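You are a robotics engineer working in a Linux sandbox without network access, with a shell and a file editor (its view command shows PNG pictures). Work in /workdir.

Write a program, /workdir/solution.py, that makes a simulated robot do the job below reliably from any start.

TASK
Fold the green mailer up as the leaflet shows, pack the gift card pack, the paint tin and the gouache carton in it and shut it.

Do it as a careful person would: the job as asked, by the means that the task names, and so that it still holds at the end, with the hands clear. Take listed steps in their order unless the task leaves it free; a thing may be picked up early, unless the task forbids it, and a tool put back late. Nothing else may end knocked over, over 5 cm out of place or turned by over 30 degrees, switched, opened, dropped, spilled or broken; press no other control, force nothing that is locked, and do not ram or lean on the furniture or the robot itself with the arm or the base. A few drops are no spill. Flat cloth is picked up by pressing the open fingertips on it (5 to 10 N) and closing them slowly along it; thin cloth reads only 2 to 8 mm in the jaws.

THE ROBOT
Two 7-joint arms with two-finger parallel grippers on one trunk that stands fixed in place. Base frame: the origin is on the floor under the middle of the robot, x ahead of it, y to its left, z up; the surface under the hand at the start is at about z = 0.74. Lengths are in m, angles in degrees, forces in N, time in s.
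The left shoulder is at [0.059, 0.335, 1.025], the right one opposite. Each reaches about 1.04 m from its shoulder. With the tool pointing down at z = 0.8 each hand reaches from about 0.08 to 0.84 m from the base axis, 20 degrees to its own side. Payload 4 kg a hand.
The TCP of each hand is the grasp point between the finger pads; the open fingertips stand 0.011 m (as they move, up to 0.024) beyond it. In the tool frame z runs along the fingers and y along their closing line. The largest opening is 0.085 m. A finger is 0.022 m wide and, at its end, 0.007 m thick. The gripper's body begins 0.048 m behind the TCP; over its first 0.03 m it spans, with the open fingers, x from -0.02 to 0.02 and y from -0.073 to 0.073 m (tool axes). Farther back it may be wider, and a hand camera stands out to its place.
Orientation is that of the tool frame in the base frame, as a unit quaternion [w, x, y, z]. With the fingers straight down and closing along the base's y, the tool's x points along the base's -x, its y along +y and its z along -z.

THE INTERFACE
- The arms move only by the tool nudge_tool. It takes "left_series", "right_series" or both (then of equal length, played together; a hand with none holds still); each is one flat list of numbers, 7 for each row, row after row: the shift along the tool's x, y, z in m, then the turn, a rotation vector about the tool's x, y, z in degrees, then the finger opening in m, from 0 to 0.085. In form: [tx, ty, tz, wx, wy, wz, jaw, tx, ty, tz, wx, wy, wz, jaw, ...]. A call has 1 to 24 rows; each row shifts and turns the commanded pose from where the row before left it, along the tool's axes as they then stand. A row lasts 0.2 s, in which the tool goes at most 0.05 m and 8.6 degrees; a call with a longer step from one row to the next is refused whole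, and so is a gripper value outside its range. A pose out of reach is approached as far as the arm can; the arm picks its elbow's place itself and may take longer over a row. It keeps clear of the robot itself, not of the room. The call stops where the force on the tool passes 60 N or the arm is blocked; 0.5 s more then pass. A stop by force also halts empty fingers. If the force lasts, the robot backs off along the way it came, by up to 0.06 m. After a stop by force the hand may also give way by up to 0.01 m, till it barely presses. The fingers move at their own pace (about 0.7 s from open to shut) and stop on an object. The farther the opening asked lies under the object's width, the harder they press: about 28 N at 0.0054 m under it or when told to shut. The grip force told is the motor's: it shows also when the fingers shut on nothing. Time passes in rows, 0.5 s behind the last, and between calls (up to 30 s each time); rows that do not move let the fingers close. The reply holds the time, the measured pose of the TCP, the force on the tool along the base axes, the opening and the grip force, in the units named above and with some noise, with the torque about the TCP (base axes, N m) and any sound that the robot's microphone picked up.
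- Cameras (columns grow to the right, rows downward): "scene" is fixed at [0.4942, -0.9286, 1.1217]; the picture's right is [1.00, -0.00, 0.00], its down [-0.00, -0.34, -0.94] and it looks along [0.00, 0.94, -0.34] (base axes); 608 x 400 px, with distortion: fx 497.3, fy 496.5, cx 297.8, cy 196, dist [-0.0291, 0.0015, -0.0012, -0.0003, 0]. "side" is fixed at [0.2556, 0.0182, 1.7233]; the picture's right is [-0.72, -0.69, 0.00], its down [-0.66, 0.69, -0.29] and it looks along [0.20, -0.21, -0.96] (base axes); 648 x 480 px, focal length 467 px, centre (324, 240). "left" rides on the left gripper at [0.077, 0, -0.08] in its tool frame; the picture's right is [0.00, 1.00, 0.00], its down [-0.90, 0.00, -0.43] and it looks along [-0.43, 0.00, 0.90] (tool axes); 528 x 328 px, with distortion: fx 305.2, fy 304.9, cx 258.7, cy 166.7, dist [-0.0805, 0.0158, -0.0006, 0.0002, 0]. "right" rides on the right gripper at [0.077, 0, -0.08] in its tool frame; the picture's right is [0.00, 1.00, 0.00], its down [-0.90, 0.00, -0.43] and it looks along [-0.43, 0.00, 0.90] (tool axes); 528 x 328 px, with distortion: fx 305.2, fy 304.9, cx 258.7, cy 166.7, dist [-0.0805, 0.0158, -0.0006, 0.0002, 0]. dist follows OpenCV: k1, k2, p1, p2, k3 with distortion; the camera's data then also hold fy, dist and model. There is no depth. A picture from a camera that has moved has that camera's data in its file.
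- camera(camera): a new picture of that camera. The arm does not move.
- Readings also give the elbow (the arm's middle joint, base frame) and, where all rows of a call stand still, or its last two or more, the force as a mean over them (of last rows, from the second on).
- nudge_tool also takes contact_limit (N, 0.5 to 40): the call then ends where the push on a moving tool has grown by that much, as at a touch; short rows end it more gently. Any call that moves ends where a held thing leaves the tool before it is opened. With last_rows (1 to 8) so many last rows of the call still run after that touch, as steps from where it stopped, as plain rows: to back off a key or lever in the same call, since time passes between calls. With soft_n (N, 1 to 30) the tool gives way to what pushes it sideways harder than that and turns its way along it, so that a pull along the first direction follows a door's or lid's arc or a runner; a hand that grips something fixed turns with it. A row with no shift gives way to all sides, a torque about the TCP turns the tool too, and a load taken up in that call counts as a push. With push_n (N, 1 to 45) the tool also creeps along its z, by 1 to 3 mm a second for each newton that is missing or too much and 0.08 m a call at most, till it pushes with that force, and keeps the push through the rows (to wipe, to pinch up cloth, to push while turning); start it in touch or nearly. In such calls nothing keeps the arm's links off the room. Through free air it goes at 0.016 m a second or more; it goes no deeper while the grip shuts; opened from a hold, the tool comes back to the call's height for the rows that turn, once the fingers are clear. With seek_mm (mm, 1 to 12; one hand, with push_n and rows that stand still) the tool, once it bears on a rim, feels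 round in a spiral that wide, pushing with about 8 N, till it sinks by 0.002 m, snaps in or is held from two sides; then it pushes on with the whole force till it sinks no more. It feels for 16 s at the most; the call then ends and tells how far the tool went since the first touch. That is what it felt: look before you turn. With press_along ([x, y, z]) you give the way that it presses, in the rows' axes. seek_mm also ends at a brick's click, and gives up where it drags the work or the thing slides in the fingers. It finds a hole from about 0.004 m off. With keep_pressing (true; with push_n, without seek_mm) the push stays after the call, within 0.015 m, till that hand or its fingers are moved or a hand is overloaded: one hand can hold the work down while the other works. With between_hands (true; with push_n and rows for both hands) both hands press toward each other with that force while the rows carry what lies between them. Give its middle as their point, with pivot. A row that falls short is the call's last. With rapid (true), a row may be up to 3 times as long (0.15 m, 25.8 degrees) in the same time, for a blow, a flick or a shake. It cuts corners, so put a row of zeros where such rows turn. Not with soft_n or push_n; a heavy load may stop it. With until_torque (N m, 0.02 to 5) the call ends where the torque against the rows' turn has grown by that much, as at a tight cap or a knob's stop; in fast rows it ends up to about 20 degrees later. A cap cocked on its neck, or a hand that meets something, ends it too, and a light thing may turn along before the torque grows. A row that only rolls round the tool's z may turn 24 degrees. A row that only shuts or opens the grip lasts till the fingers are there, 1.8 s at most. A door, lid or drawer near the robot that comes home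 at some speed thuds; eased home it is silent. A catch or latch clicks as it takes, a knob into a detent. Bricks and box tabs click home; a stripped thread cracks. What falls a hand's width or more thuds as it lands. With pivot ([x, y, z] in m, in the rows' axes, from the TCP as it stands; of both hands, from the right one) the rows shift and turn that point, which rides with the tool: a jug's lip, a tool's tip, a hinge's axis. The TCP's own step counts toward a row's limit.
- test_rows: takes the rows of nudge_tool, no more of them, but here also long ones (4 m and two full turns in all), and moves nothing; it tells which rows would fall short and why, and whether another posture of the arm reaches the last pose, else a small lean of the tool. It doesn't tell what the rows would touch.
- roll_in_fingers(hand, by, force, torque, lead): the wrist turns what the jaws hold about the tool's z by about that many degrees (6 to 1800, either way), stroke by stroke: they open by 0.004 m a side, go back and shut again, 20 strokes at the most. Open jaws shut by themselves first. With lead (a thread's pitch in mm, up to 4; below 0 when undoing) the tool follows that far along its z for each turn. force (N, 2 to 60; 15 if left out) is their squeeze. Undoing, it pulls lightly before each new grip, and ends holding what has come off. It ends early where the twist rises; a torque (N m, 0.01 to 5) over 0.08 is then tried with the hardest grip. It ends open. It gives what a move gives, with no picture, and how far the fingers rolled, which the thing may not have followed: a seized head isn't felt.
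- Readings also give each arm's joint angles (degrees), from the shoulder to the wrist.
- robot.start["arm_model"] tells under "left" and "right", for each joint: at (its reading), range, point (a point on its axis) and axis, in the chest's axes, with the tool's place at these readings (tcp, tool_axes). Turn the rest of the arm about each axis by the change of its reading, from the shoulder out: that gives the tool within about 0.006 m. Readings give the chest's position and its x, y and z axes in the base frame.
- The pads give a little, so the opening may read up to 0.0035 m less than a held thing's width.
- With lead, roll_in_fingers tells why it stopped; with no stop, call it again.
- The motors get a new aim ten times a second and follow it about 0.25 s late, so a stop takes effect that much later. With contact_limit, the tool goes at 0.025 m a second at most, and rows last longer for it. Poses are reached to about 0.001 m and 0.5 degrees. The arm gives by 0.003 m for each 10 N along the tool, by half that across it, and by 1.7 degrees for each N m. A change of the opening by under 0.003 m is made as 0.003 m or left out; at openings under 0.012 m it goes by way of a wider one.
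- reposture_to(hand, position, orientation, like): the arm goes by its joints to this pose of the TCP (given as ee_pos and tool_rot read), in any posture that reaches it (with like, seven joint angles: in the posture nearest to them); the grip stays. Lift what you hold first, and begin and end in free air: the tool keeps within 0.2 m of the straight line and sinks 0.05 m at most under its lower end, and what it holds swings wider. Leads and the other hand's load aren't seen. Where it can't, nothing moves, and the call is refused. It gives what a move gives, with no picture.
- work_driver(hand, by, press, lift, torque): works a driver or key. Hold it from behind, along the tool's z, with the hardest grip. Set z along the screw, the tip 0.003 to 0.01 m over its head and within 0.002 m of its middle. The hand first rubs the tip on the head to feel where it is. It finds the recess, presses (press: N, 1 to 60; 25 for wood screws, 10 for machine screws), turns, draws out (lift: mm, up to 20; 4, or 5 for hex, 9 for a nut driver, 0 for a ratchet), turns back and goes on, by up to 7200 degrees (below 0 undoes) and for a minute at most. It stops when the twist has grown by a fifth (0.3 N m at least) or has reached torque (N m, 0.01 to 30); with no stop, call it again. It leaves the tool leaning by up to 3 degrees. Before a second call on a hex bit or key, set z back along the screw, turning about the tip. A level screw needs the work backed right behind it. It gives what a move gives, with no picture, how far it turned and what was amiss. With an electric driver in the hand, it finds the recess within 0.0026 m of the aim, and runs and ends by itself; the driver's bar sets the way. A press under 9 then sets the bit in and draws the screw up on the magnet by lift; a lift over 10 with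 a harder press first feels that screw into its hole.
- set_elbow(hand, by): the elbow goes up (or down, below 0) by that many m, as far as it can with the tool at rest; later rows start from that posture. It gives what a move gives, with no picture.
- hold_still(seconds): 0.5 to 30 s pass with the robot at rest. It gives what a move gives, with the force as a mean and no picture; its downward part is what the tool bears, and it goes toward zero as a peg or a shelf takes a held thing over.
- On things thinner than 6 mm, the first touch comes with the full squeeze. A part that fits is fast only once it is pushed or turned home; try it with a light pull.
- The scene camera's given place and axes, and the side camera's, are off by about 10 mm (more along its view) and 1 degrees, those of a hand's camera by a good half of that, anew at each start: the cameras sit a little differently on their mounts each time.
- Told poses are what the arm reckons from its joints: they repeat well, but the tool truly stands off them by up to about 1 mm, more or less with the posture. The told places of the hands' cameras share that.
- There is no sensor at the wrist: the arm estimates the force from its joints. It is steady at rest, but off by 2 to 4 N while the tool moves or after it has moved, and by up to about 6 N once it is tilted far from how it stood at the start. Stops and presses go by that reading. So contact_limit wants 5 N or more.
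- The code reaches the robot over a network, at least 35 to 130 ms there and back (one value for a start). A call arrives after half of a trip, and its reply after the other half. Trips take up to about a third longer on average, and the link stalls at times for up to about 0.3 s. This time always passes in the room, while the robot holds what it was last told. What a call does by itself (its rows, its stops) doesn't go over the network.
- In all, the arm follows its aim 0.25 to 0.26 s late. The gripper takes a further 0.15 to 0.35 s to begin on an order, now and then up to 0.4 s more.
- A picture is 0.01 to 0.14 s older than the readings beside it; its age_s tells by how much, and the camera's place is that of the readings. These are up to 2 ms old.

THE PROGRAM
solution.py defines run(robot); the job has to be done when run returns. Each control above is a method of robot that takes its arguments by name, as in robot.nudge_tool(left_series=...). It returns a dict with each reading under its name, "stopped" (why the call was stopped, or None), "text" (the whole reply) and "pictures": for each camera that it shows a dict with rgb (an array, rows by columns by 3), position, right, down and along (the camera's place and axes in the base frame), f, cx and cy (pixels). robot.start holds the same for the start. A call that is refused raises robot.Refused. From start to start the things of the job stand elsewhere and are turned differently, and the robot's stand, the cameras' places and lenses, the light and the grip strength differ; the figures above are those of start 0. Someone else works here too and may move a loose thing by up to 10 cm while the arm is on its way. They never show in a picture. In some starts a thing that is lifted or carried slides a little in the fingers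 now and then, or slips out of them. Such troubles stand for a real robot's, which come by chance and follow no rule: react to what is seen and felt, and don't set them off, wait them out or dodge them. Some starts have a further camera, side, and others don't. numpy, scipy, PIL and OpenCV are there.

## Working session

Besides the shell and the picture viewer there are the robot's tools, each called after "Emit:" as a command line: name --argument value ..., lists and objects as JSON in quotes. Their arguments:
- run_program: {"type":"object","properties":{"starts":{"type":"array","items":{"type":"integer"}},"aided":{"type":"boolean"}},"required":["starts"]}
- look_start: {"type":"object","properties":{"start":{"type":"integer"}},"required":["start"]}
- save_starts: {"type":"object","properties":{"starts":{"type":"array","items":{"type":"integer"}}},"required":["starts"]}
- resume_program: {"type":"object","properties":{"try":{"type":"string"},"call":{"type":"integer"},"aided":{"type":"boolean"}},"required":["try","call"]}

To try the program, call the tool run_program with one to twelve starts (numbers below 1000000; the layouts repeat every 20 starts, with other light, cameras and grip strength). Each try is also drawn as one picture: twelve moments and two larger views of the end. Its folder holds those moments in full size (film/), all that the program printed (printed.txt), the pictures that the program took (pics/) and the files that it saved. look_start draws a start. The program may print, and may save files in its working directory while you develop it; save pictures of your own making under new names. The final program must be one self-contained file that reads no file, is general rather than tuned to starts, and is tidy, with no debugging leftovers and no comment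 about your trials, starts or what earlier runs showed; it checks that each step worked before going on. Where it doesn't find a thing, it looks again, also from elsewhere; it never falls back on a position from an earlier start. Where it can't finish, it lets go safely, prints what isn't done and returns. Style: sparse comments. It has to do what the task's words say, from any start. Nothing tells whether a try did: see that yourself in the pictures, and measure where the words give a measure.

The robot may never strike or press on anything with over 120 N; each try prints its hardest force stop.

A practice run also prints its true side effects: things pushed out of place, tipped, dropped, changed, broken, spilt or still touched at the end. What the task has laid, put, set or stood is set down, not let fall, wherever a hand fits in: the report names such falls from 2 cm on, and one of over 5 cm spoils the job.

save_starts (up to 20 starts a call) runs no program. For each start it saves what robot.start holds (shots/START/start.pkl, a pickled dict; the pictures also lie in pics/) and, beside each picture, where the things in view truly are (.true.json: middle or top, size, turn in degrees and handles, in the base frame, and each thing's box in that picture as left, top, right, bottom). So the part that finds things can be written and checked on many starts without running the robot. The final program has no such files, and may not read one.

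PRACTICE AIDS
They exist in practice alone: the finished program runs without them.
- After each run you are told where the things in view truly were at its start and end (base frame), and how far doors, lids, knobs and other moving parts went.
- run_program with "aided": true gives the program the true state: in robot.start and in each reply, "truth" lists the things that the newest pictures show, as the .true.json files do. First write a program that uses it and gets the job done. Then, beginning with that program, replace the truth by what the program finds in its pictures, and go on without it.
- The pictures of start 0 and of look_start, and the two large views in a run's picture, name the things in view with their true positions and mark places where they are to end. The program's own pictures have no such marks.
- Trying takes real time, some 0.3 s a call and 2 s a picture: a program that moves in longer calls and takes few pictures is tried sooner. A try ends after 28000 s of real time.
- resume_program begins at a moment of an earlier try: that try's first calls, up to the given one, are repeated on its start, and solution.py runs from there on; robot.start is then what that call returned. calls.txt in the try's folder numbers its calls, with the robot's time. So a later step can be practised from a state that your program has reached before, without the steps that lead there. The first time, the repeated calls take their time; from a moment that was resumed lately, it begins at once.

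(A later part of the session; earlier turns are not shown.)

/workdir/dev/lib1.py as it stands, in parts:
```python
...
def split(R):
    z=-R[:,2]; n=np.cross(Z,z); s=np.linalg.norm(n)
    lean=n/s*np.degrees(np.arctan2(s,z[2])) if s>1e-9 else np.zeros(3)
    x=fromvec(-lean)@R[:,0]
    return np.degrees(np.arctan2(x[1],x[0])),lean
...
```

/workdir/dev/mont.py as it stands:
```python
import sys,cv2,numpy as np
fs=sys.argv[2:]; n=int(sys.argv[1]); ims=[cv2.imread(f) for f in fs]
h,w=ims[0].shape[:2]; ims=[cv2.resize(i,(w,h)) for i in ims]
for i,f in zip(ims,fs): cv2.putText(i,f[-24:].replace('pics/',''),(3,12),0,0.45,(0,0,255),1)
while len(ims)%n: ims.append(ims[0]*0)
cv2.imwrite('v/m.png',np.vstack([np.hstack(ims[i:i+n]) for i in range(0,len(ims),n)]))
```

View /workdir/start0/pics/000_side.png

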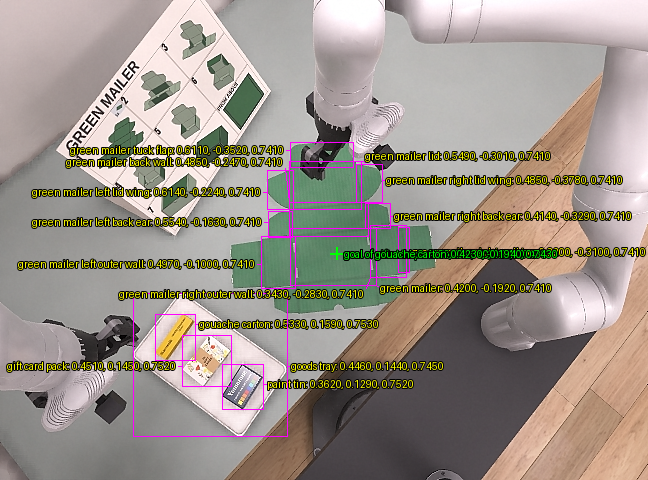

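Emit:
run_program --starts '[100,101,102,103,104,105]'

```text
start 100: the program ran to its end; ended at 604 s after 334 calls; force stops 0; side effects: none; picture: runs/067_start100/film.png
truly, at the start (base frame, m): green mailer middle [0.42, -0.192, 0.741], turned -130.0 degrees; gift card pack middle [0.451, 0.145, 0.752], turned -82.0 degrees; green mailer inside top [0.423, -0.194, 0.743], turned -130.0 degrees; paint tin middle [0.362, 0.129, 0.752], turned -77.0 degrees; gouache carton middle [0.533, 0.159, 0.753], turned -78.0 degrees; green mailer back wall middle [0.485, -0.247, 0.741], turned to -0.0 degrees (shut 90.0, open 0.0); green mailer lid middle [0.549, -0.301, 0.741], turned to -0.0 degrees (shut 90.0, open 0.0); green mailer left back ear middle [0.554, -0.163, 0.741], turned to 0.0 degrees (shut 90.0, open 0.0); green mailer right back ear middle [0.414, -0.329, 0.741], turned to 0.0 degrees (shut 90.0, open 0.0); green mailer left lid wing middle [0.614, -0.224, 0.741], turned to 0.0 degrees (shut 90.0, open 0.0); green mailer right lid wing middle [0.485, -0.378, 0.741], turned to 0.0 degrees (shut 90.0, open 0.0); green mailer left outer wall middle [0.497, -0.1, 0.741], turned to -0.0 degrees (shut 90.0, open 0.0); goods tray middle [0.446, 0.144, 0.745], turned -80.0 degrees; green mailer right outer wall middle [0.343, -0.283, 0.741], turned to -0.0 degrees (shut 90.0, open 0.0); green mailer tuck flap middle [0.611, -0.352, 0.741], turned to -0.0 degrees (shut 90.0, open 0.0); green mailer front wall middle [0.355, -0.137, 0.741], turned to 0.0 degrees (shut 90.0, open 0.0)
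truly, at the end (base frame, m): green mailer middle [0.42, -0.209, 0.741], turned -90.0 degrees; gift card pack middle [0.422, -0.23, 0.751], turned 179.0 degrees; green mailer inside top [0.424, -0.209, 0.743], turned -90.0 degrees; paint tin middle [0.422, -0.235, 0.767], turned 180.0 degrees; gouache carton middle [0.424, -0.174, 0.752], turned 180.0 degrees; green mailer left wall top middle [0.421, -0.124, 0.804], turned to 91.7 degrees (shut 90.0, open 0.0); green mailer left outer wall middle [0.421, -0.12, 0.773], turned to 89.6 degrees (shut 90.0, open 0.0); green mailer right wall top middle [0.419, -0.294, 0.804], turned to 92.3 degrees (shut 90.0, open 0.0); green mailer left lid wing middle [0.422, -0.135, 0.779], turned to 98.1 degrees (shut 90.0, open 0.0); green mailer left front ear middle [0.39, -0.124, 0.772], turned to 89.5 degrees (shut 90.0, open 0.0); green mailer left inner wall middle [0.421, -0.128, 0.773], turned to 87.6 degrees (shut 90.0, open 0.0); green mailer left back ear middle [0.45, -0.124, 0.771], turned to 89.5 degrees (shut 90.0, open 0.0); green mailer right front ear middle [0.389, -0.294, 0.772], turned to 89.5 degrees (shut 90.0, open 0.0); green mailer right outer wall middle [0.419, -0.298, 0.773], turned to 89.6 degrees (shut 90.0, open 0.0); green mailer right lid wing middle [0.421, -0.283, 0.779], turned to 96.3 degrees (shut 90.0, open 0.0); green mailer right inner wall middle [0.419, -0.29, 0.773], turned to 87.1 degrees (shut 90.0, open 0.0)
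truly, parts that move: green mailer back wall turns from 90 (shut) to 0 (open) degrees: -0 at the start, -0 to 162.1 on the way, 91 at the end; green mailer lid turns from 90 (shut) to 0 (open) degrees: -0 at the start, -59.8 to 91.5 on the way, 91.5 at the end; green mailer left back ear turns from 90 (shut) to 0 (open) degrees: 0 at the start, -77.1 to 155.3 on the way, 89.5 at the end; green mailer right back ear turns from 90 (shut) to 0 (open) degrees: 0 at the start, -77.1 to 156 on the way, 89.5 at the end; green mailer left lid wing turns from 90 (shut) to 0 (open) degrees: 0 at the start, 0 to 172 on the way, 98.1 at the end; green mailer right lid wing turns from 90 (shut) to 0 (open) degrees: 0 at the start, 0 to 168.9 on the way, 96.3 at the end; green mailer left outer wall turns from 90 (shut) to 0 (open) degrees: -0 at the start, -0 to 90.4 on the way, 89.6 at the end; green mailer right outer wall turns from 90 (shut) to 0 (open) degrees: -0 at the start, -0 to 90.4 on the way, 89.6 at the end
The mailer is folded, packed and shut.

start 101: the program ran to its end; ended at 564 s after 304 calls; force stops 0; side effects: none; picture: runs/067_start101/film.png
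truly, at the start (base frame, m): green mailer middle [0.475, -0.233, 0.741], turned -41.0 degrees; gift card pack middle [0.485, 0.167, 0.752], turned -80.0 degrees; green mailer inside top [0.478, -0.23, 0.743], turned -41.0 degrees; paint tin middle [0.397, 0.149, 0.752], turned -75.0 degrees; gouache carton middle [0.566, 0.184, 0.753], turned -76.0 degrees; green mailer right outer wall middle [0.565, -0.313, 0.741], turned to -0.0 degrees (shut 90.0, open 0.0); green mailer right front ear middle [0.501, -0.368, 0.741], turned to -0.0 degrees (shut 90.0, open 0.0); green mailer right wall top middle [0.591, -0.336, 0.741], turned to 0.0 degrees (shut 90.0, open 0.0); goods tray middle [0.48, 0.166, 0.745], turned -78.0 degrees; green mailer right inner wall middle [0.617, -0.358, 0.741], turned to 0.0 degrees (shut 90.0, open 0.0); green mailer front wall middle [0.419, -0.297, 0.741], turned to 0.0 degrees (shut 90.0, open 0.0); green mailer right back ear middle [0.612, -0.242, 0.741], turned to 0.0 degrees (shut 90.0, open 0.0); green mailer back wall middle [0.531, -0.169, 0.741], turned to -0.0 degrees (shut 90.0, open 0.0); green mailer right lid wing middle [0.662, -0.172, 0.741], turned to 0.0 degrees (shut 90.0, open 0.0); green mailer left front ear middle [0.338, -0.225, 0.741], turned to -0.0 degrees (shut 90.0, open 0.0); green mailer left outer wall middle [0.385, -0.154, 0.741], turned to -0.0 degrees (shut 90.0, open 0.0)
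truly, at the end (base frame, m): green mailer middle [0.42, -0.207, 0.741], turned -90.0 degrees; gift card pack middle [0.421, -0.227, 0.751], turned 180.0 degrees; green mailer inside top [0.424, -0.207, 0.743], turned -90.0 degrees; paint tin middle [0.423, -0.234, 0.767], turned -180.0 degrees; gouache carton middle [0.423, -0.172, 0.752], turned 179.0 degrees; green mailer left wall top middle [0.42, -0.122, 0.804], turned to 90.7 degrees (shut 90.0, open 0.0); green mailer left outer wall middle [0.42, -0.119, 0.773], turned to 89.6 degrees (shut 90.0, open 0.0); green mailer right wall top middle [0.419, -0.293, 0.804], turned to 92.4 degrees (shut 90.0, open 0.0); green mailer left lid wing middle [0.421, -0.134, 0.779], turned to 97.9 degrees (shut 90.0, open 0.0); green mailer left inner wall middle [0.42, -0.126, 0.773], turned to 88.7 degrees (shut 90.0, open 0.0); green mailer left front ear middle [0.39, -0.122, 0.772], turned to 89.5 degrees (shut 90.0, open 0.0); green mailer left back ear middle [0.45, -0.122, 0.771], turned to 89.5 degrees (shut 90.0, open 0.0); green mailer right front ear middle [0.389, -0.292, 0.772], turned to 89.5 degrees (shut 90.0, open 0.0); green mailer right outer wall middle [0.419, -0.296, 0.773], turned to 89.6 degrees (shut 90.0, open 0.0); green mailer right lid wing middle [0.421, -0.281, 0.779], turned to 98.4 degrees (shut 90.0, open 0.0); green mailer right inner wall middle [0.419, -0.289, 0.773], turned to 86.9 degrees (shut 90.0, open 0.0)
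truly, parts that move: green mailer right outer wall turns from 90 (shut) to 0 (open) degrees: -0 at the start, -0 to 90.4 on the way, 89.6 at the end; green mailer right front ear turns from 90 (shut) to 0 (open) degrees: -0 at the start, -0 to 151.8 on the way, 89.5 at the end; green mailer right wall top turns from 90 (shut) to 0 (open) degrees: 0 at the start, 0 to 99.2 on the way, 92.4 at the end; green mailer right inner wall turns from 90 (shut) to 0 (open) degrees: 0 at the start, 0 to 108.9 on the way, 86.9 at the end; green mailer front wall turns from 90 (shut) to 0 (open) degrees: 0 at the start, 0 to 104.7 on the way, 89.3 at the end; green mailer right back ear turns from 90 (shut) to 0 (open) degrees: 0 at the start, -76.4 to 157.2 on the way, 89.5 at the end; green mailer back wall turns from 90 (shut) to 0 (open) degrees: -0 at the start, -0 to 161.9 on the way, 91 at the end; green mailer right lid wing turns from 90 (shut) to 0 (open) degrees: 0 at the start, 0 to 172 on the way, 98.4 at the end
The mailer is folded, packed and shut.

start 102: the program ran to its end; ended at 564 s after 311 calls; force stops 0; side effects: none; picture: runs/067_start102/film.png
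truly, at the start (base frame, m): green mailer middle [0.355, -0.181, 0.741], turned -97.0 degrees; gift card pack middle [0.396, 0.165, 0.752], turned -93.0 degrees; green mailer inside top [0.359, -0.181, 0.743], turned -97.0 degrees; paint tin middle [0.306, 0.166, 0.752], turned -88.0 degrees; gouache carton middle [0.479, 0.163, 0.753], turned -89.0 degrees; green mailer lid middle [0.523, -0.203, 0.741], turned to -0.0 degrees (shut 90.0, open 0.0); green mailer back wall middle [0.44, -0.192, 0.741], turned to -0.0 degrees (shut 90.0, open 0.0); green mailer tuck flap middle [0.603, -0.213, 0.741], turned to -0.0 degrees (shut 90.0, open 0.0); green mailer left lid wing middle [0.536, -0.103, 0.741], turned to 0.0 degrees (shut 90.0, open 0.0); green mailer right lid wing middle [0.511, -0.302, 0.741], turned to 0.0 degrees (shut 90.0, open 0.0); green mailer left back ear middle [0.453, -0.084, 0.741], turned to 0.0 degrees (shut 90.0, open 0.0); green mailer right back ear middle [0.425, -0.299, 0.741], turned to 0.0 degrees (shut 90.0, open 0.0); goods tray middle [0.391, 0.165, 0.745], turned -91.0 degrees; green mailer left outer wall middle [0.371, -0.062, 0.741], turned to -0.0 degrees (shut 90.0, open 0.0); green mailer right outer wall middle [0.34, -0.3, 0.741], turned to -0.0 degrees (shut 90.0, open 0.0); green mailer left wall top middle [0.375, -0.027, 0.741], turned to 0.0 degrees (shut 90.0, open 0.0)
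truly, at the end (base frame, m): green mailer middle [0.421, -0.208, 0.741], turned -90.0 degrees; gift card pack middle [0.422, -0.231, 0.751], turned 180.0 degrees; green mailer inside top [0.425, -0.208, 0.743], turned -90.0 degrees; paint tin middle [0.424, -0.236, 0.767], turned -180.0 degrees; gouache carton middle [0.421, -0.174, 0.752], turned 179.0 degrees; green mailer left wall top middle [0.421, -0.123, 0.804], turned to 91.6 degrees (shut 90.0, open 0.0); green mailer left outer wall middle [0.421, -0.119, 0.773], turned to 89.6 degrees (shut 90.0, open 0.0); green mailer left lid wing middle [0.422, -0.133, 0.779], turned to 94.5 degrees (shut 90.0, open 0.0); green mailer right wall top middle [0.42, -0.293, 0.804], turned to 92.4 degrees (shut 90.0, open 0.0); green mailer left inner wall middle [0.421, -0.127, 0.773], turned to 87.7 degrees (shut 90.0, open 0.0); green mailer left front ear middle [0.39, -0.123, 0.772], turned to 89.5 degrees (shut 90.0, open 0.0); green mailer left back ear middle [0.451, -0.123, 0.771], turned to 89.5 degrees (shut 90.0, open 0.0); green mailer right front ear middle [0.39, -0.293, 0.772], turned to 89.5 degrees (shut 90.0, open 0.0); green mailer right outer wall middle [0.42, -0.297, 0.773], turned to 89.6 degrees (shut 90.0, open 0.0); green mailer right lid wing middle [0.422, -0.283, 0.779], turned to 95.6 degrees (shut 90.0, open 0.0); green mailer right inner wall middle [0.42, -0.289, 0.773], turned to 86.9 degrees (shut 90.0, open 0.0)
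truly, parts that move: green mailer lid turns from 90 (shut) to 0 (open) degrees: -0 at the start, -59.7 to 91.3 on the way, 91.3 at the end; green mailer back wall turns from 90 (shut) to 0 (open) degrees: -0 at the start, -0 to 162 on the way, 91.1 at the end; green mailer tuck flap turns from 90 (shut) to 0 (open) degrees: -0 at the start, -0.4 to 113.4 on the way, 88.3 at the end; green mailer left lid wing turns from 90 (shut) to 0 (open) degrees: 0 at the start, 0 to 170 on the way, 94.5 at the end; green mailer right lid wing turns from 90 (shut) to 0 (open) degrees: 0 at the start, 0 to 167.9 on the way, 95.6 at the end; green mailer left back ear turns from 90 (shut) to 0 (open) degrees: 0 at the start, -76.8 to 156.6 on the way, 89.5 at the end; green mailer right back ear turns from 90 (shut) to 0 (open) degrees: 0 at the start, -76.8 to 152 on the way, 89.5 at the end; green mailer left outer wall turns from 90 (shut) to 0 (open) degrees: -0 at the start, -0 to 90.5 on the way, 89.6 at the end
The mailer is folded, packed and shut.

start 103: the program ran to its end; ended at 619 s after 337 calls; force stops 0; side effects: none; picture: runs/067_start103/film.png
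truly, at the start (base frame, m): green mailer middle [0.411, -0.177, 0.741], turned -102.0 degrees; gift card pack middle [0.469, 0.169, 0.752], turned -89.0 degrees; green mailer inside top [0.415, -0.178, 0.743], turned -102.0 degrees; paint tin middle [0.379, 0.165, 0.752], turned -84.0 degrees; gouache carton middle [0.552, 0.173, 0.753], turned -85.0 degrees; green mailer back wall middle [0.494, -0.195, 0.741], turned to -0.0 degrees (shut 90.0, open 0.0); green mailer lid middle [0.576, -0.213, 0.741], turned to -0.0 degrees (shut 90.0, open 0.0); green mailer left back ear middle [0.516, -0.089, 0.741], turned to 0.0 degrees (shut 90.0, open 0.0); goods tray middle [0.464, 0.169, 0.745], turned -87.0 degrees; green mailer left lid wing middle [0.598, -0.115, 0.741], turned to 0.0 degrees (shut 90.0, open 0.0); green mailer right back ear middle [0.47, -0.301, 0.741], turned to 0.0 degrees (shut 90.0, open 0.0); green mailer right lid wing middle [0.556, -0.311, 0.741], turned to 0.0 degrees (shut 90.0, open 0.0); green mailer left outer wall middle [0.436, -0.06, 0.741], turned to -0.0 degrees (shut 90.0, open 0.0); green mailer tuck flap middle [0.655, -0.23, 0.741], turned to -0.0 degrees (shut 90.0, open 0.0); green mailer left wall top middle [0.443, -0.026, 0.741], turned to 0.0 degrees (shut 90.0, open 0.0); green mailer right outer wall middle [0.386, -0.295, 0.741], turned to -0.0 degrees (shut 90.0, open 0.0)
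truly, at the end (base frame, m): green mailer middle [0.421, -0.211, 0.741], turned -90.0 degrees; gift card pack middle [0.421, -0.23, 0.751], turned -179.0 degrees; green mailer inside top [0.425, -0.211, 0.743], turned -90.0 degrees; paint tin middle [0.422, -0.238, 0.767], turned -180.0 degrees; gouache carton middle [0.425, -0.176, 0.752], turned -180.0 degrees; green mailer left wall top middle [0.421, -0.126, 0.805], turned to 90.3 degrees (shut 90.0, open 0.0); green mailer left outer wall middle [0.421, -0.122, 0.773], turned to 89.6 degrees (shut 90.0, open 0.0); green mailer right wall top middle [0.421, -0.296, 0.805], turned to 89.8 degrees (shut 90.0, open 0.0); green mailer left lid wing middle [0.422, -0.136, 0.779], turned to 95.8 degrees (shut 90.0, open 0.0); green mailer left inner wall middle [0.421, -0.13, 0.774], turned to 89.0 degrees (shut 90.0, open 0.0); green mailer left front ear middle [0.39, -0.126, 0.772], turned to 89.5 degrees (shut 90.0, open 0.0); green mailer left back ear middle [0.451, -0.126, 0.771], turned to 89.5 degrees (shut 90.0, open 0.0); green mailer right front ear middle [0.39, -0.296, 0.772], turned to 89.5 degrees (shut 90.0, open 0.0); green mailer right outer wall middle [0.421, -0.3, 0.773], turned to 89.6 degrees (shut 90.0, open 0.0); green mailer right lid wing middle [0.422, -0.286, 0.779], turned to 95.8 degrees (shut 90.0, open 0.0); green mailer right inner wall middle [0.421, -0.292, 0.774], turned to 89.5 degrees (shut 90.0, open 0.0)
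truly, parts that move: green mailer back wall turns from 90 (shut) to 0 (open) degrees: -0 at the start, -0 to 162.2 on the way, 91.2 at the end; green mailer lid turns from 90 (shut) to 0 (open) degrees: -0 at the start, -59.5 to 91.3 on the way, 91.3 at the end; green mailer left back ear turns from 90 (shut) to 0 (open) degrees: 0 at the start, -77.3 to 154.2 on the way, 89.5 at the end; green mailer left lid wing turns from 90 (shut) to 0 (open) degrees: 0 at the start, 0 to 168.9 on the way, 95.8 at the end; green mailer right back ear turns from 90 (shut) to 0 (open) degrees: 0 at the start, -77.3 to 153.6 on the way, 89.5 at the end; green mailer right lid wing turns from 90 (shut) to 0 (open) degrees: 0 at the start, 0 to 169 on the way, 95.8 at the end; green mailer left outer wall turns from 90 (shut) to 0 (open) degrees: -0 at the start, -0 to 90.4 on the way, 89.6 at the end; green mailer tuck flap turns from 90 (shut) to 0 (open) degrees: -0 at the start, -8.5 to 117.7 on the way, 88.3 at the end
The mailer is folded, packed and shut.

start 104: the program ran to its end; ended at 545 s after 289 calls; force stops 0; side effects: none; picture: runs/067_start104/film.png
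truly, at the start (base frame, m): green mailer middle [0.453, -0.18, 0.741], turned -98.0 degrees; gift card pack middle [0.484, 0.228, 0.752], turned -92.0 degrees; green mailer inside top [0.457, -0.181, 0.743], turned -98.0 degrees; paint tin middle [0.394, 0.227, 0.752], turned -87.0 degrees; gouache carton middle [0.567, 0.228, 0.753], turned -88.0 degrees; goods tray middle [0.479, 0.228, 0.745], turned -90.0 degrees; green mailer front wall middle [0.369, -0.169, 0.741], turned to 0.0 degrees (shut 90.0, open 0.0); green mailer left outer wall middle [0.469, -0.061, 0.741], turned to -0.0 degrees (shut 90.0, open 0.0); green mailer left front ear middle [0.385, -0.061, 0.741], turned to -0.0 degrees (shut 90.0, open 0.0); green mailer back wall middle [0.538, -0.192, 0.741], turned to -0.0 degrees (shut 90.0, open 0.0); green mailer left wall top middle [0.474, -0.027, 0.741], turned to 0.0 degrees (shut 90.0, open 0.0); green mailer left back ear middle [0.551, -0.084, 0.741], turned to 0.0 degrees (shut 90.0, open 0.0); green mailer left inner wall middle [0.479, 0.007, 0.741], turned to 0.0 degrees (shut 90.0, open 0.0); green mailer right outer wall middle [0.437, -0.299, 0.741], turned to -0.0 degrees (shut 90.0, open 0.0); green mailer right front ear middle [0.355, -0.277, 0.741], turned to -0.0 degrees (shut 90.0, open 0.0); green mailer right back ear middle [0.521, -0.3, 0.741], turned to 0.0 degrees (shut 90.0, open 0.0)
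truly, at the end (base frame, m): green mailer middle [0.419, -0.208, 0.741], turned -90.0 degrees; gift card pack middle [0.421, -0.231, 0.751], turned 179.0 degrees; green mailer inside top [0.423, -0.208, 0.743], turned -90.0 degrees; paint tin middle [0.421, -0.236, 0.767], turned 179.0 degrees; gouache carton middle [0.421, -0.173, 0.752], turned 179.0 degrees; green mailer left wall top middle [0.419, -0.123, 0.804], turned to 91.7 degrees (shut 90.0, open 0.0); green mailer left outer wall middle [0.419, -0.119, 0.773], turned to 89.6 degrees (shut 90.0, open 0.0); green mailer right wall top middle [0.419, -0.293, 0.804], turned to 92.5 degrees (shut 90.0, open 0.0); green mailer left lid wing middle [0.42, -0.133, 0.779], turned to 95.7 degrees (shut 90.0, open 0.0); green mailer left inner wall middle [0.419, -0.126, 0.773], turned to 87.6 degrees (shut 90.0, open 0.0); green mailer left front ear middle [0.389, -0.123, 0.772], turned to 89.5 degrees (shut 90.0, open 0.0); green mailer left back ear middle [0.449, -0.123, 0.771], turned to 89.5 degrees (shut 90.0, open 0.0); green mailer right front ear middle [0.388, -0.293, 0.772], turned to 89.5 degrees (shut 90.0, open 0.0); green mailer right outer wall middle [0.419, -0.296, 0.773], turned to 89.6 degrees (shut 90.0, open 0.0); green mailer right lid wing middle [0.42, -0.282, 0.779], turned to 95.8 degrees (shut 90.0, open 0.0); green mailer right inner wall middle [0.419, -0.289, 0.773], turned to 86.8 degrees (shut 90.0, open 0.0)
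truly, parts that move: green mailer front wall turns from 90 (shut) to 0 (open) degrees: 0 at the start, 0 to 104.4 on the way, 89.3 at the end; green mailer left outer wall turns from 90 (shut) to 0 (open) degrees: -0 at the start, -0 to 90.4 on the way, 89.6 at the end; green mailer left front ear turns from 90 (shut) to 0 (open) degrees: -0 at the start, -0 to 157.8 on the way, 89.5 at the end; green mailer back wall turns from 90 (shut) to 0 (open) degrees: -0 at the start, -0 to 161.9 on the way, 91 at the end; green mailer left wall top turns from 90 (shut) to 0 (open) degrees: 0 at the start, 0 to 99.6 on the way, 91.7 at the end; green mailer left back ear turns from 90 (shut) to 0 (open) degrees: 0 at the start, -76.4 to 156.1 on the way, 89.5 at the end; green mailer left inner wall turns from 90 (shut) to 0 (open) degrees: 0 at the start, 0 to 110.2 on the way, 87.6 at the end; green mailer right outer wall turns from 90 (shut) to 0 (open) degrees: -0 at the start, -0 to 90.4 on the way, 89.6 at the end
The mailer is folded, packed and shut.

start 105: the program ran to its end; ended at 577 s after 312 calls; force stops 0; side effects: none; picture: runs/067_start105/film.png
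truly, at the start (base frame, m): green mailer middle [0.522, -0.192, 0.741], turned -134.0 degrees; gift card pack middle [0.507, 0.229, 0.752], turned -81.0 degrees; green mailer inside top [0.525, -0.194, 0.743], turned -134.0 degrees; paint tin middle [0.418, 0.212, 0.752], turned -76.0 degrees; gouache carton middle [0.588, 0.244, 0.753], turned -77.0 degrees; green mailer right outer wall middle [0.44, -0.279, 0.741], turned to -0.0 degrees (shut 90.0, open 0.0); green mailer back wall middle [0.584, -0.251, 0.741], turned to -0.0 degrees (shut 90.0, open 0.0); green mailer front wall middle [0.461, -0.133, 0.741], turned to 0.0 degrees (shut 90.0, open 0.0); goods tray middle [0.502, 0.228, 0.745], turned -79.0 degrees; green mailer right back ear middle [0.508, -0.328, 0.741], turned to 0.0 degrees (shut 90.0, open 0.0); green mailer right front ear middle [0.387, -0.213, 0.741], turned to -0.0 degrees (shut 90.0, open 0.0); green mailer right wall top middle [0.416, -0.304, 0.741], turned to 0.0 degrees (shut 90.0, open 0.0); green mailer right inner wall middle [0.392, -0.329, 0.741], turned to 0.0 degrees (shut 90.0, open 0.0); green mailer left outer wall middle [0.605, -0.105, 0.741], turned to -0.0 degrees (shut 90.0, open 0.0); green mailer lid middle [0.645, -0.309, 0.741], turned to -0.0 degrees (shut 90.0, open 0.0); green mailer right lid wing middle [0.576, -0.381, 0.741], turned to 0.0 degrees (shut 90.0, open 0.0)
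truly, at the end (base frame, m): green mailer middle [0.421, -0.207, 0.741], turned -90.0 degrees; gift card pack middle [0.423, -0.228, 0.751], turned -179.0 degrees; green mailer inside top [0.425, -0.207, 0.743], turned -90.0 degrees; paint tin middle [0.424, -0.237, 0.767], turned 180.0 degrees; gouache carton middle [0.424, -0.173, 0.752], turned 179.0 degrees; green mailer left wall top middle [0.421, -0.122, 0.805], turned to 86.1 degrees (shut 90.0, open 0.0); green mailer left outer wall middle [0.421, -0.119, 0.773], turned to 89.6 degrees (shut 90.0, open 0.0); green mailer left inner wall middle [0.421, -0.125, 0.774], turned to 93.8 degrees (shut 90.0, open 0.0); green mailer right wall top middle [0.421, -0.292, 0.805], turned to 89.3 degrees (shut 90.0, open 0.0); green mailer left lid wing middle [0.422, -0.134, 0.779], turned to 99.2 degrees (shut 90.0, open 0.0); green mailer left front ear middle [0.391, -0.122, 0.772], turned to 89.5 degrees (shut 90.0, open 0.0); green mailer left back ear middle [0.451, -0.122, 0.771], turned to 89.5 degrees (shut 90.0, open 0.0); green mailer right front ear middle [0.39, -0.292, 0.772], turned to 89.5 degrees (shut 90.0, open 0.0); green mailer right outer wall middle [0.421, -0.296, 0.773], turned to 89.6 degrees (shut 90.0, open 0.0); green mailer right lid wing middle [0.422, -0.281, 0.779], turned to 97.2 degrees (shut 90.0, open 0.0); green mailer right inner wall middle [0.421, -0.288, 0.774], turned to 90.0 degrees (shut 90.0, open 0.0)
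truly, parts that move: green mailer right outer wall turns from 90 (shut) to 0 (open) degrees: -0 at the start, -0 to 90.4 on the way, 89.6 at the end; green mailer back wall turns from 90 (shut) to 0 (open) degrees: -0 at the start, -0 to 161.9 on the way, 91.1 at the end; green mailer front wall turns from 90 (shut) to 0 (open) degrees: 0 at the start, 0 to 103.7 on the way, 89.3 at the end; green mailer right back ear turns from 90 (shut) to 0 (open) degrees: 0 at the start, -76.4 to 153.6 on the way, 89.5 at the end; green mailer right front ear turns from 90 (shut) to 0 (open) degrees: -0 at the start, -0 to 153.1 on the way, 89.5 at the end; green mailer right wall top turns from 90 (shut) to 0 (open) degrees: 0 at the start, 0 to 99 on the way, 89.3 at the end; green mailer right inner wall turns from 90 (shut) to 0 (open) degrees: 0 at the start, 0 to 110.8 on the way, 90 at the end; green mailer left outer wall turns from 90 (shut) to 0 (open) degrees: -0 at the start, -0 to 90.4 on the way, 89.6 at the end
The mailer is folded, packed and shut.
```

```bash
cd /workdir; ls runs/067_start100 runs/067_start100/film; head -5 runs/067_start100/calls.txt; for s in 100 101 102 103 104 105; do echo == $s; grep -ciE "left the tool" runs/067_start$s/calls.txt; grep -iE "left the tool|thud|stopped" runs/067_start$s/calls.txt | cut -c1-200; done
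```

```text
runs/067_start100:
calls.txt
film
film.png
pics
printed.txt
solution.py

runs/067_start100/film:
00_0s.png
01_30s.png
02_65s.png
03_87s.png
04_114s.png
05_148s.png
06_196s.png
07_243s.png
08_301s.png
09_379s.png
10_497s.png
11_604s.png
1 1.5 s reposture_to
2 3.3 s reposture_to
3 5.3 s nudge_tool
4 5.4 s camera
5 5.5 s camera
== 100
0
== 101
0
== 102
0
== 103
0
== 104
0
== 105
0
```

View /workdir/runs/067_start100/film.png

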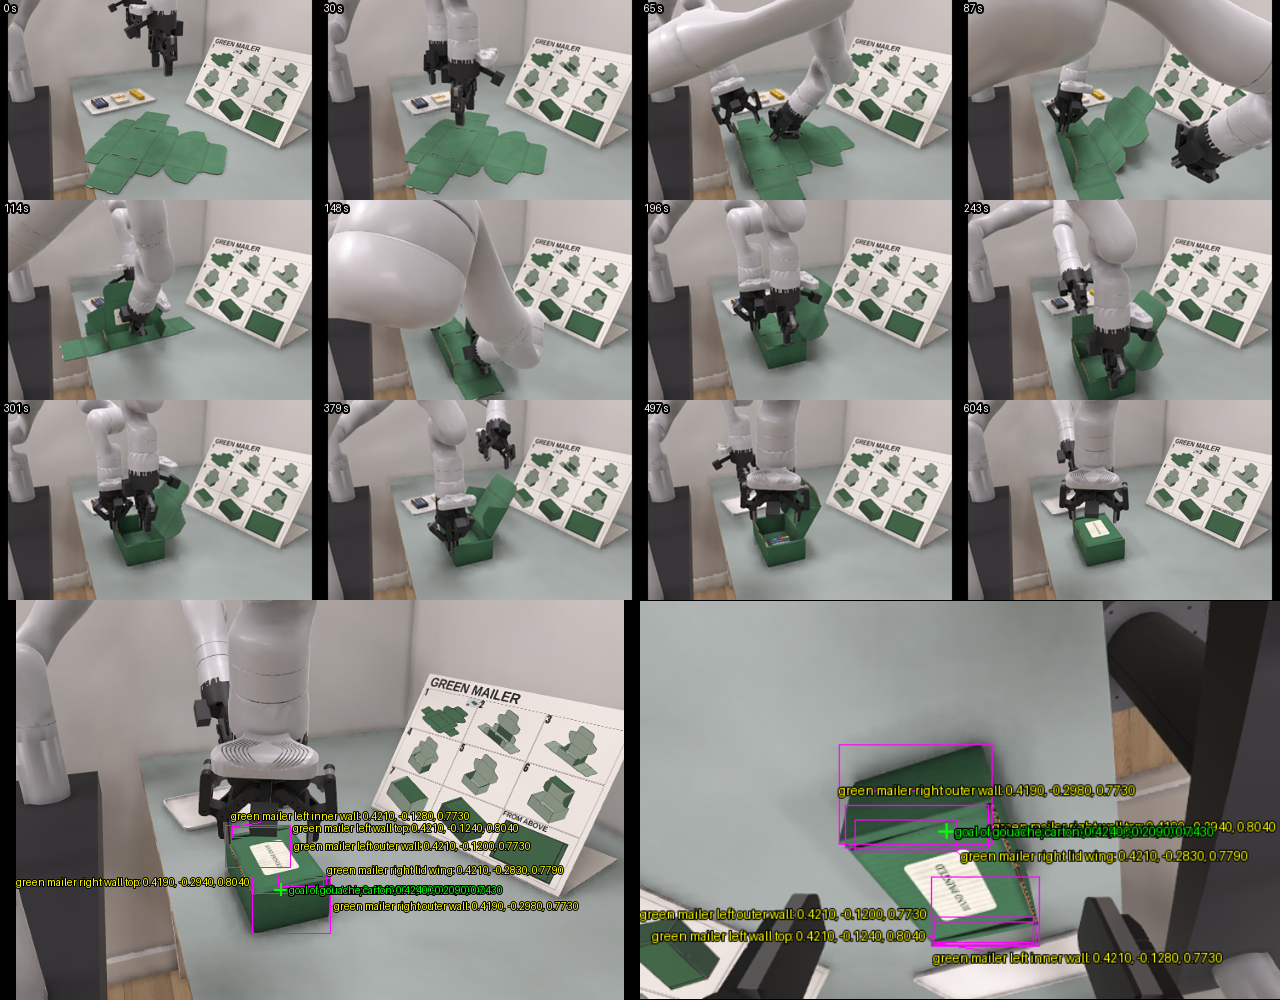

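View /workdir/runs/067_start103/film.png

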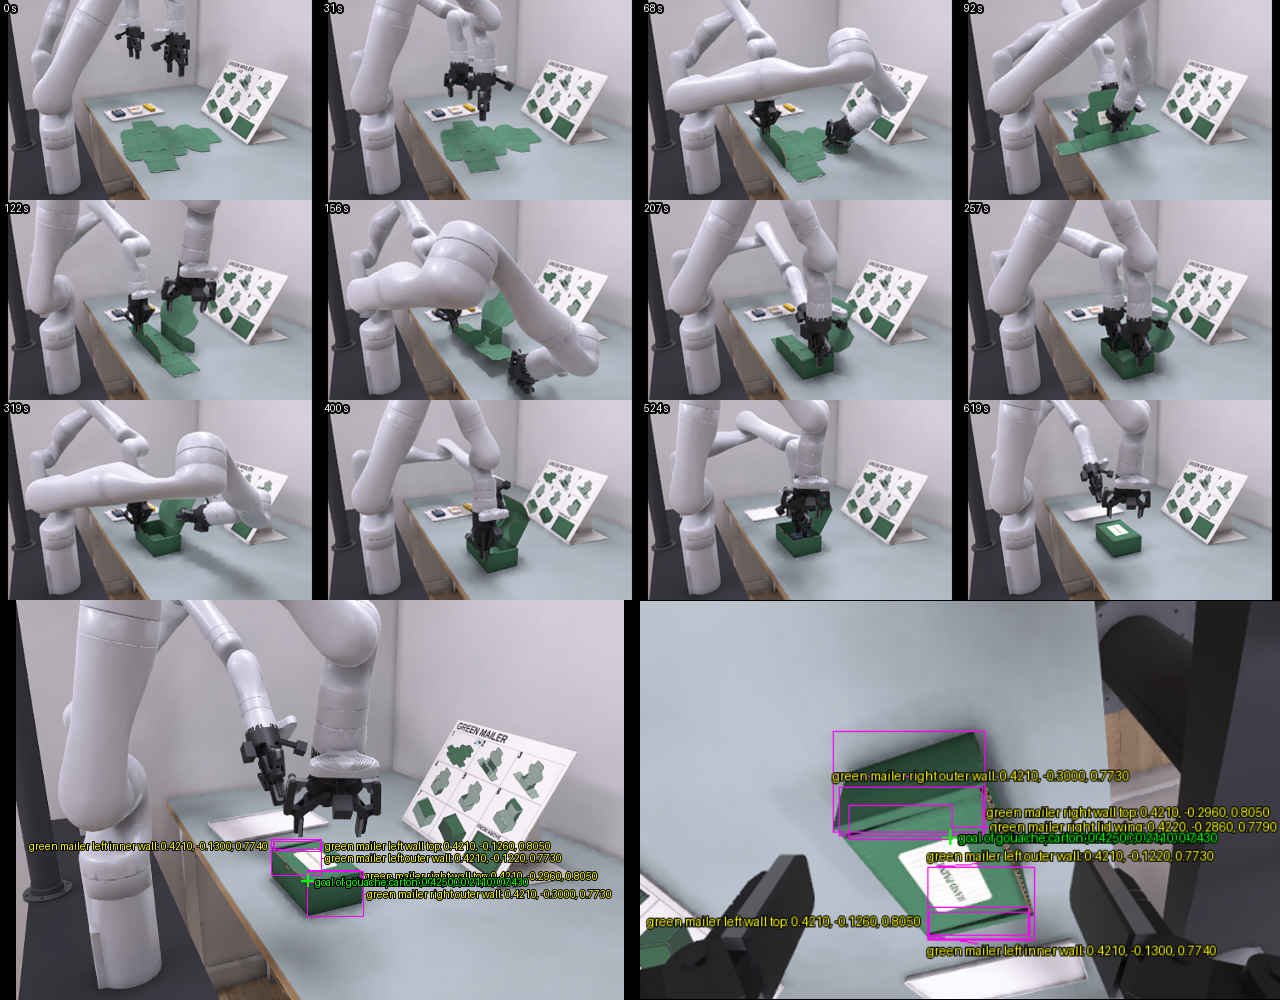

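```bash
cd /workdir && python3 - <<'E'
import glob,os
for s in (104,100,101,102,103,105):
    d=f'runs/067_start{s}'
    c=[l.split() for l in open(d+'/calls.txt')]
    print(s,''.join({'nudge_tool':'.','camera':'C','reposture_to':'R'}[x[3]] for x in c))
print(sorted(os.listdir('runs/067_start100/pics'))[:200])
E
```

```text
104 RR.CC..CC..CC.CC.CC.....CC..CC...........................C...............................................................................................................................C.CC.C...C.C.C....C.C.....C...C.C.C....C.C.....C...C.C.C....C.C.....C..C.C..C....................CC...CC
100 RR.CC..CC..CC.CC.CC.....CC.CC.....CC..CC...........................C..............................................................................................................................................C.CC.C...C.C.C....C.C.....C...C.C.C....C.C.....C...C.C.C....C...C...C..C.C.C....C.C.....C..C.C..C....................CC...CC
101 RR.CC..CC..CC.CC.CC......CC.CC.....CC..CC...........................C...................................................................................................................................C.CC.C...C.C.C....C.C.....C...C.C.C....C.C.....C...C.C.C....C.C.....C..C.C..C....................CC...CC
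102 RR.CC..CC..CC.CC.CC.....CC..CC...........................C...................................................................................................................................................C.CC.C...C.C.C....C.C.....C...C.C.C....C.C.....C...C.C.C....C.C.....C..C.C..C......................CC...CC
103 RR.CC..CC..CC.CC.CC.....CC..CC...........................C..........................................................................................................................................C.CC.C...C.C.C..C.C...C.C.......C..C.C.......C..C.C....C.C.....C...C.C.C....C.C.....C...C.C.C....C.C.....C..C.C..C....................CC...CC
105 RR.CC..CC..CC.CC.CC......CC.CC.....CC..CC...........................C...........................................................................................................................................C.CC.C...C.C.C....C.C.....C...C.C.C....C.C.....C...C.C.C....C.C.....C..C.C..C....................CC...CC
['000_left.json', '000_left.png', '000_right.json', '000_right.png', '000_scene.json', '000_scene.png', '000_side.json', '000_side.png', '005_left.json', '005_left.png', '006_right.json', '006_right.png', '010_left.json', '010_left.png', '011_right.json', '011_right.png', '015_left.json', '015_left.png', '016_right.json', '016_right.png', '019_left.json', '019_left.png', '020_right.json', '020_right.png', '022_left.json', '022_left.png', '023_right.json', '023_right.png', '030_left.json', '030_left.png', '031_right.json', '031_right.png', '034_left.json', '034_left.png', '035_right.json', '035_right.png', '042_left.json', '042_left.png', '043_right.json', '043_right.png', '047_left.json', '047_left.png', '048_right.json', '048_right.png', '087_right.json', '087_right.png', '251_right.json', '251_right.png', '253_left.json',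 '253_left.png', '254_right.json', '254_right.png', '256_right.json', '256_right.png', '260_left.json', '260_left.png', '262_left.json', '262_left.png', '265_left.json', '265_left.png', '270_right.json', '270_right.png', '272_right.json', '272_right.png', '278_left.json', '278_left.png', '283_left.json', '283_left.png', '285_left.json', '285_left.png', '287_left.json', '287_left.png', '292_right.json', '292_right.png', '294_right.json', '294_right.png', '300_left.json', '300_left.png', '305_left.json', '305_left.png', '307_left.json', '307_left.png', '309_left.json', '309_left.png', '314_right.json', '314_right.png', '318_left.json', '318_left.png', '323_left.json', '323_left.png', '326_left.json', '326_left.png', '328_left.json', '328_left.png', '330_left.json', '330_left.png', '335_right.json', '335_right.png', '337_right.json', '337_right.png', '343_left.json', '343_left.png', '347_right.json', '347_right.png', '349_right.json', '349_right.png', '352_right.json', '352_right.png', '374_right.json', '374_right.png', '375_right.json', '375_right.png', '379_right.json', '379_right.png', '380_right.json', '380_right.png']
```

```bash
cd /workdir && p=runs/067_start100/pics; python3 dev/mont.py 3 $p/309_left.png $p/314_right.png $p/318_left.png $p/323_left.png $p/326_left.png $p/328_left.png && cp v/m.png v/m100.png; ls runs/067_start103/pics/*.png | sed 's/.*\///' | tr '\n' ' '; sed -n 268,285p runs/067_start100/calls.txt
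```

```text
000_left.png 000_right.png 000_scene.png 000_side.png 005_left.png 006_right.png 010_left.png 011_right.png 015_left.png 016_right.png 019_left.png 020_right.png 022_left.png 023_right.png 030_left.png 031_right.png 035_left.png 036_right.png 075_right.png 235_right.png 237_left.png 238_right.png 241_right.png 245_left.png 247_left.png 249_left.png 252_left.png 254_left.png 258_left.png 261_left.png 269_left.png 272_left.png 274_left.png 283_left.png 286_left.png 288_left.png 293_right.png 295_right.png 302_left.png 306_left.png 308_left.png 310_left.png 315_right.png 317_right.png 324_left.png 328_left.png 330_left.png 332_left.png 338_right.png 340_right.png 346_left.png 349_right.png 351_right.png 354_right.png 377_right.png 378_right.png 382_right.png 383_right.png 268 508.9 s nudge_tool
269 509.7 s nudge_tool
270 512.9 s nudge_tool
271 513.0 s camera
272 514.7 s nudge_tool
273 515.5 s nudge_tool
274 516.7 s nudge_tool
275 516.8 s camera
276 518.6 s nudge_tool
277 520.2 s nudge_tool
278 523.4 s nudge_tool
279 523.5 s camera
280 524.8 s nudge_tool
281 528.0 s nudge_tool
282 528.1 s camera
283 531.1 s nudge_tool
284 531.2 s camera
285 532.4 s nudge_tool
```

View /workdir/v/m100.png

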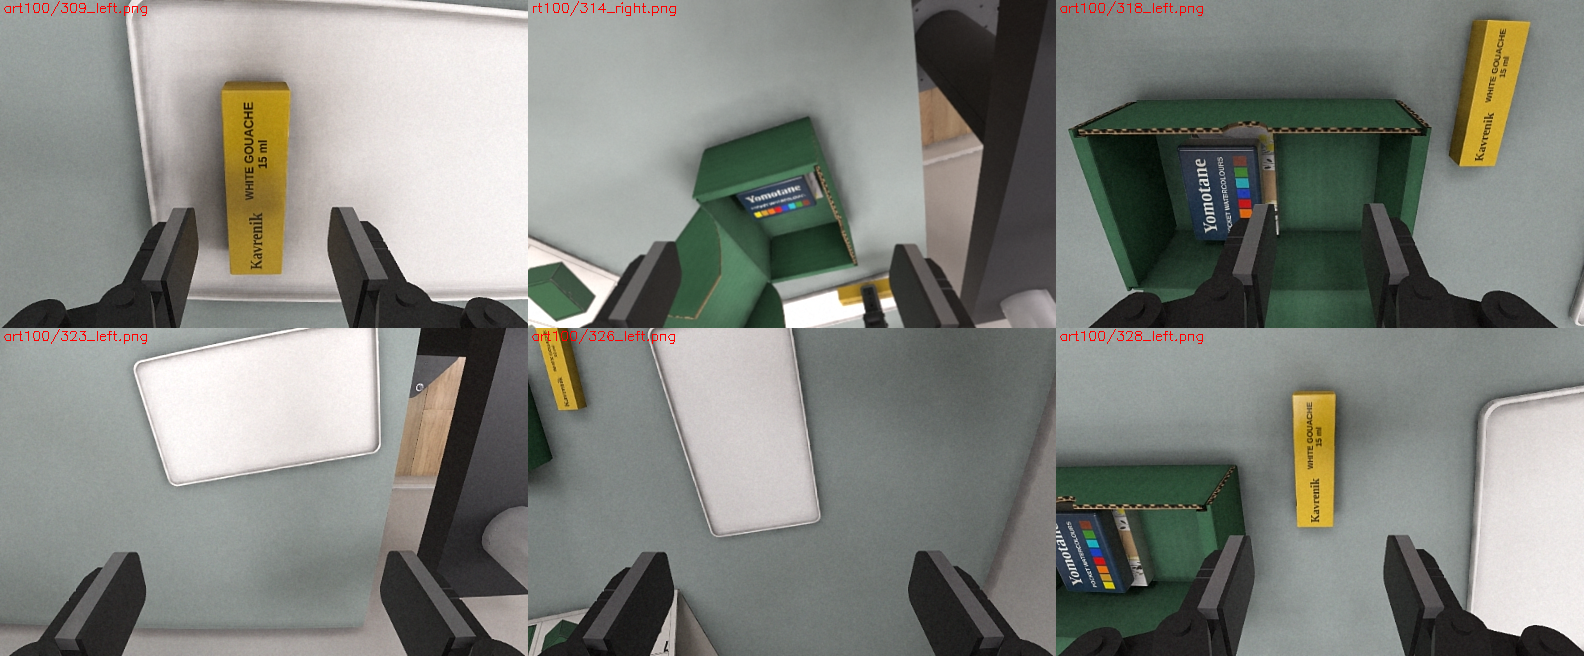

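```bash
cd /workdir && p=runs/067_start103/pics; python3 dev/mont.py 3 $p/245_left.png $p/247_left.png $p/249_left.png $p/252_left.png $p/254_left.png $p/258_left.png $p/261_left.png $p/269_left.png $p/272_left.png $p/274_left.png $p/283_left.png $p/288_left.png && cp v/m.png v/m103.png; sed -n 196,245p runs/067_start103/calls.txt | tr '\n' ';'
```

```text
196 416.3 s nudge_tool;197 416.5 s camera;198 420.8 s nudge_tool;199 420.9 s camera;200 421.0 s camera;201 422.8 s nudge_tool;202 422.9 s camera;203 424.0 s nudge_tool;204 429.4 s nudge_tool;205 431.7 s nudge_tool;206 431.8 s camera;207 433.9 s nudge_tool;208 434.1 s camera;209 435.4 s nudge_tool;210 435.6 s camera;211 436.9 s nudge_tool;212 437.7 s nudge_tool;213 438.0 s camera;214 439.3 s nudge_tool;215 439.4 s camera;216 441.6 s nudge_tool;217 442.6 s nudge_tool;218 444.0 s nudge_tool;219 444.1 s camera;220 445.4 s nudge_tool;221 445.5 s camera;222 447.7 s nudge_tool;223 448.8 s nudge_tool;224 450.4 s nudge_tool;225 452.5 s nudge_tool;226 454.4 s nudge_tool;227 455.4 s nudge_tool;228 456.8 s nudge_tool;229 456.9 s camera;230 458.3 s nudge_tool;231 459.3 s nudge_tool;232 459.5 s camera;233 460.8 s nudge_tool;234 460.9 s camera;235 463.0 s nudge_tool;236 464.0 s nudge_tool;237 465.7 s nudge_tool;238 467.7 s nudge_tool;239 470.8 s nudge_tool;240 471.8 s nudge_tool;241 473.3 s nudge_tool;242 473.5 s camera;243 474.8 s nudge_tool;244 475.9 s nudge_tool;245 476.2 s camera;
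```

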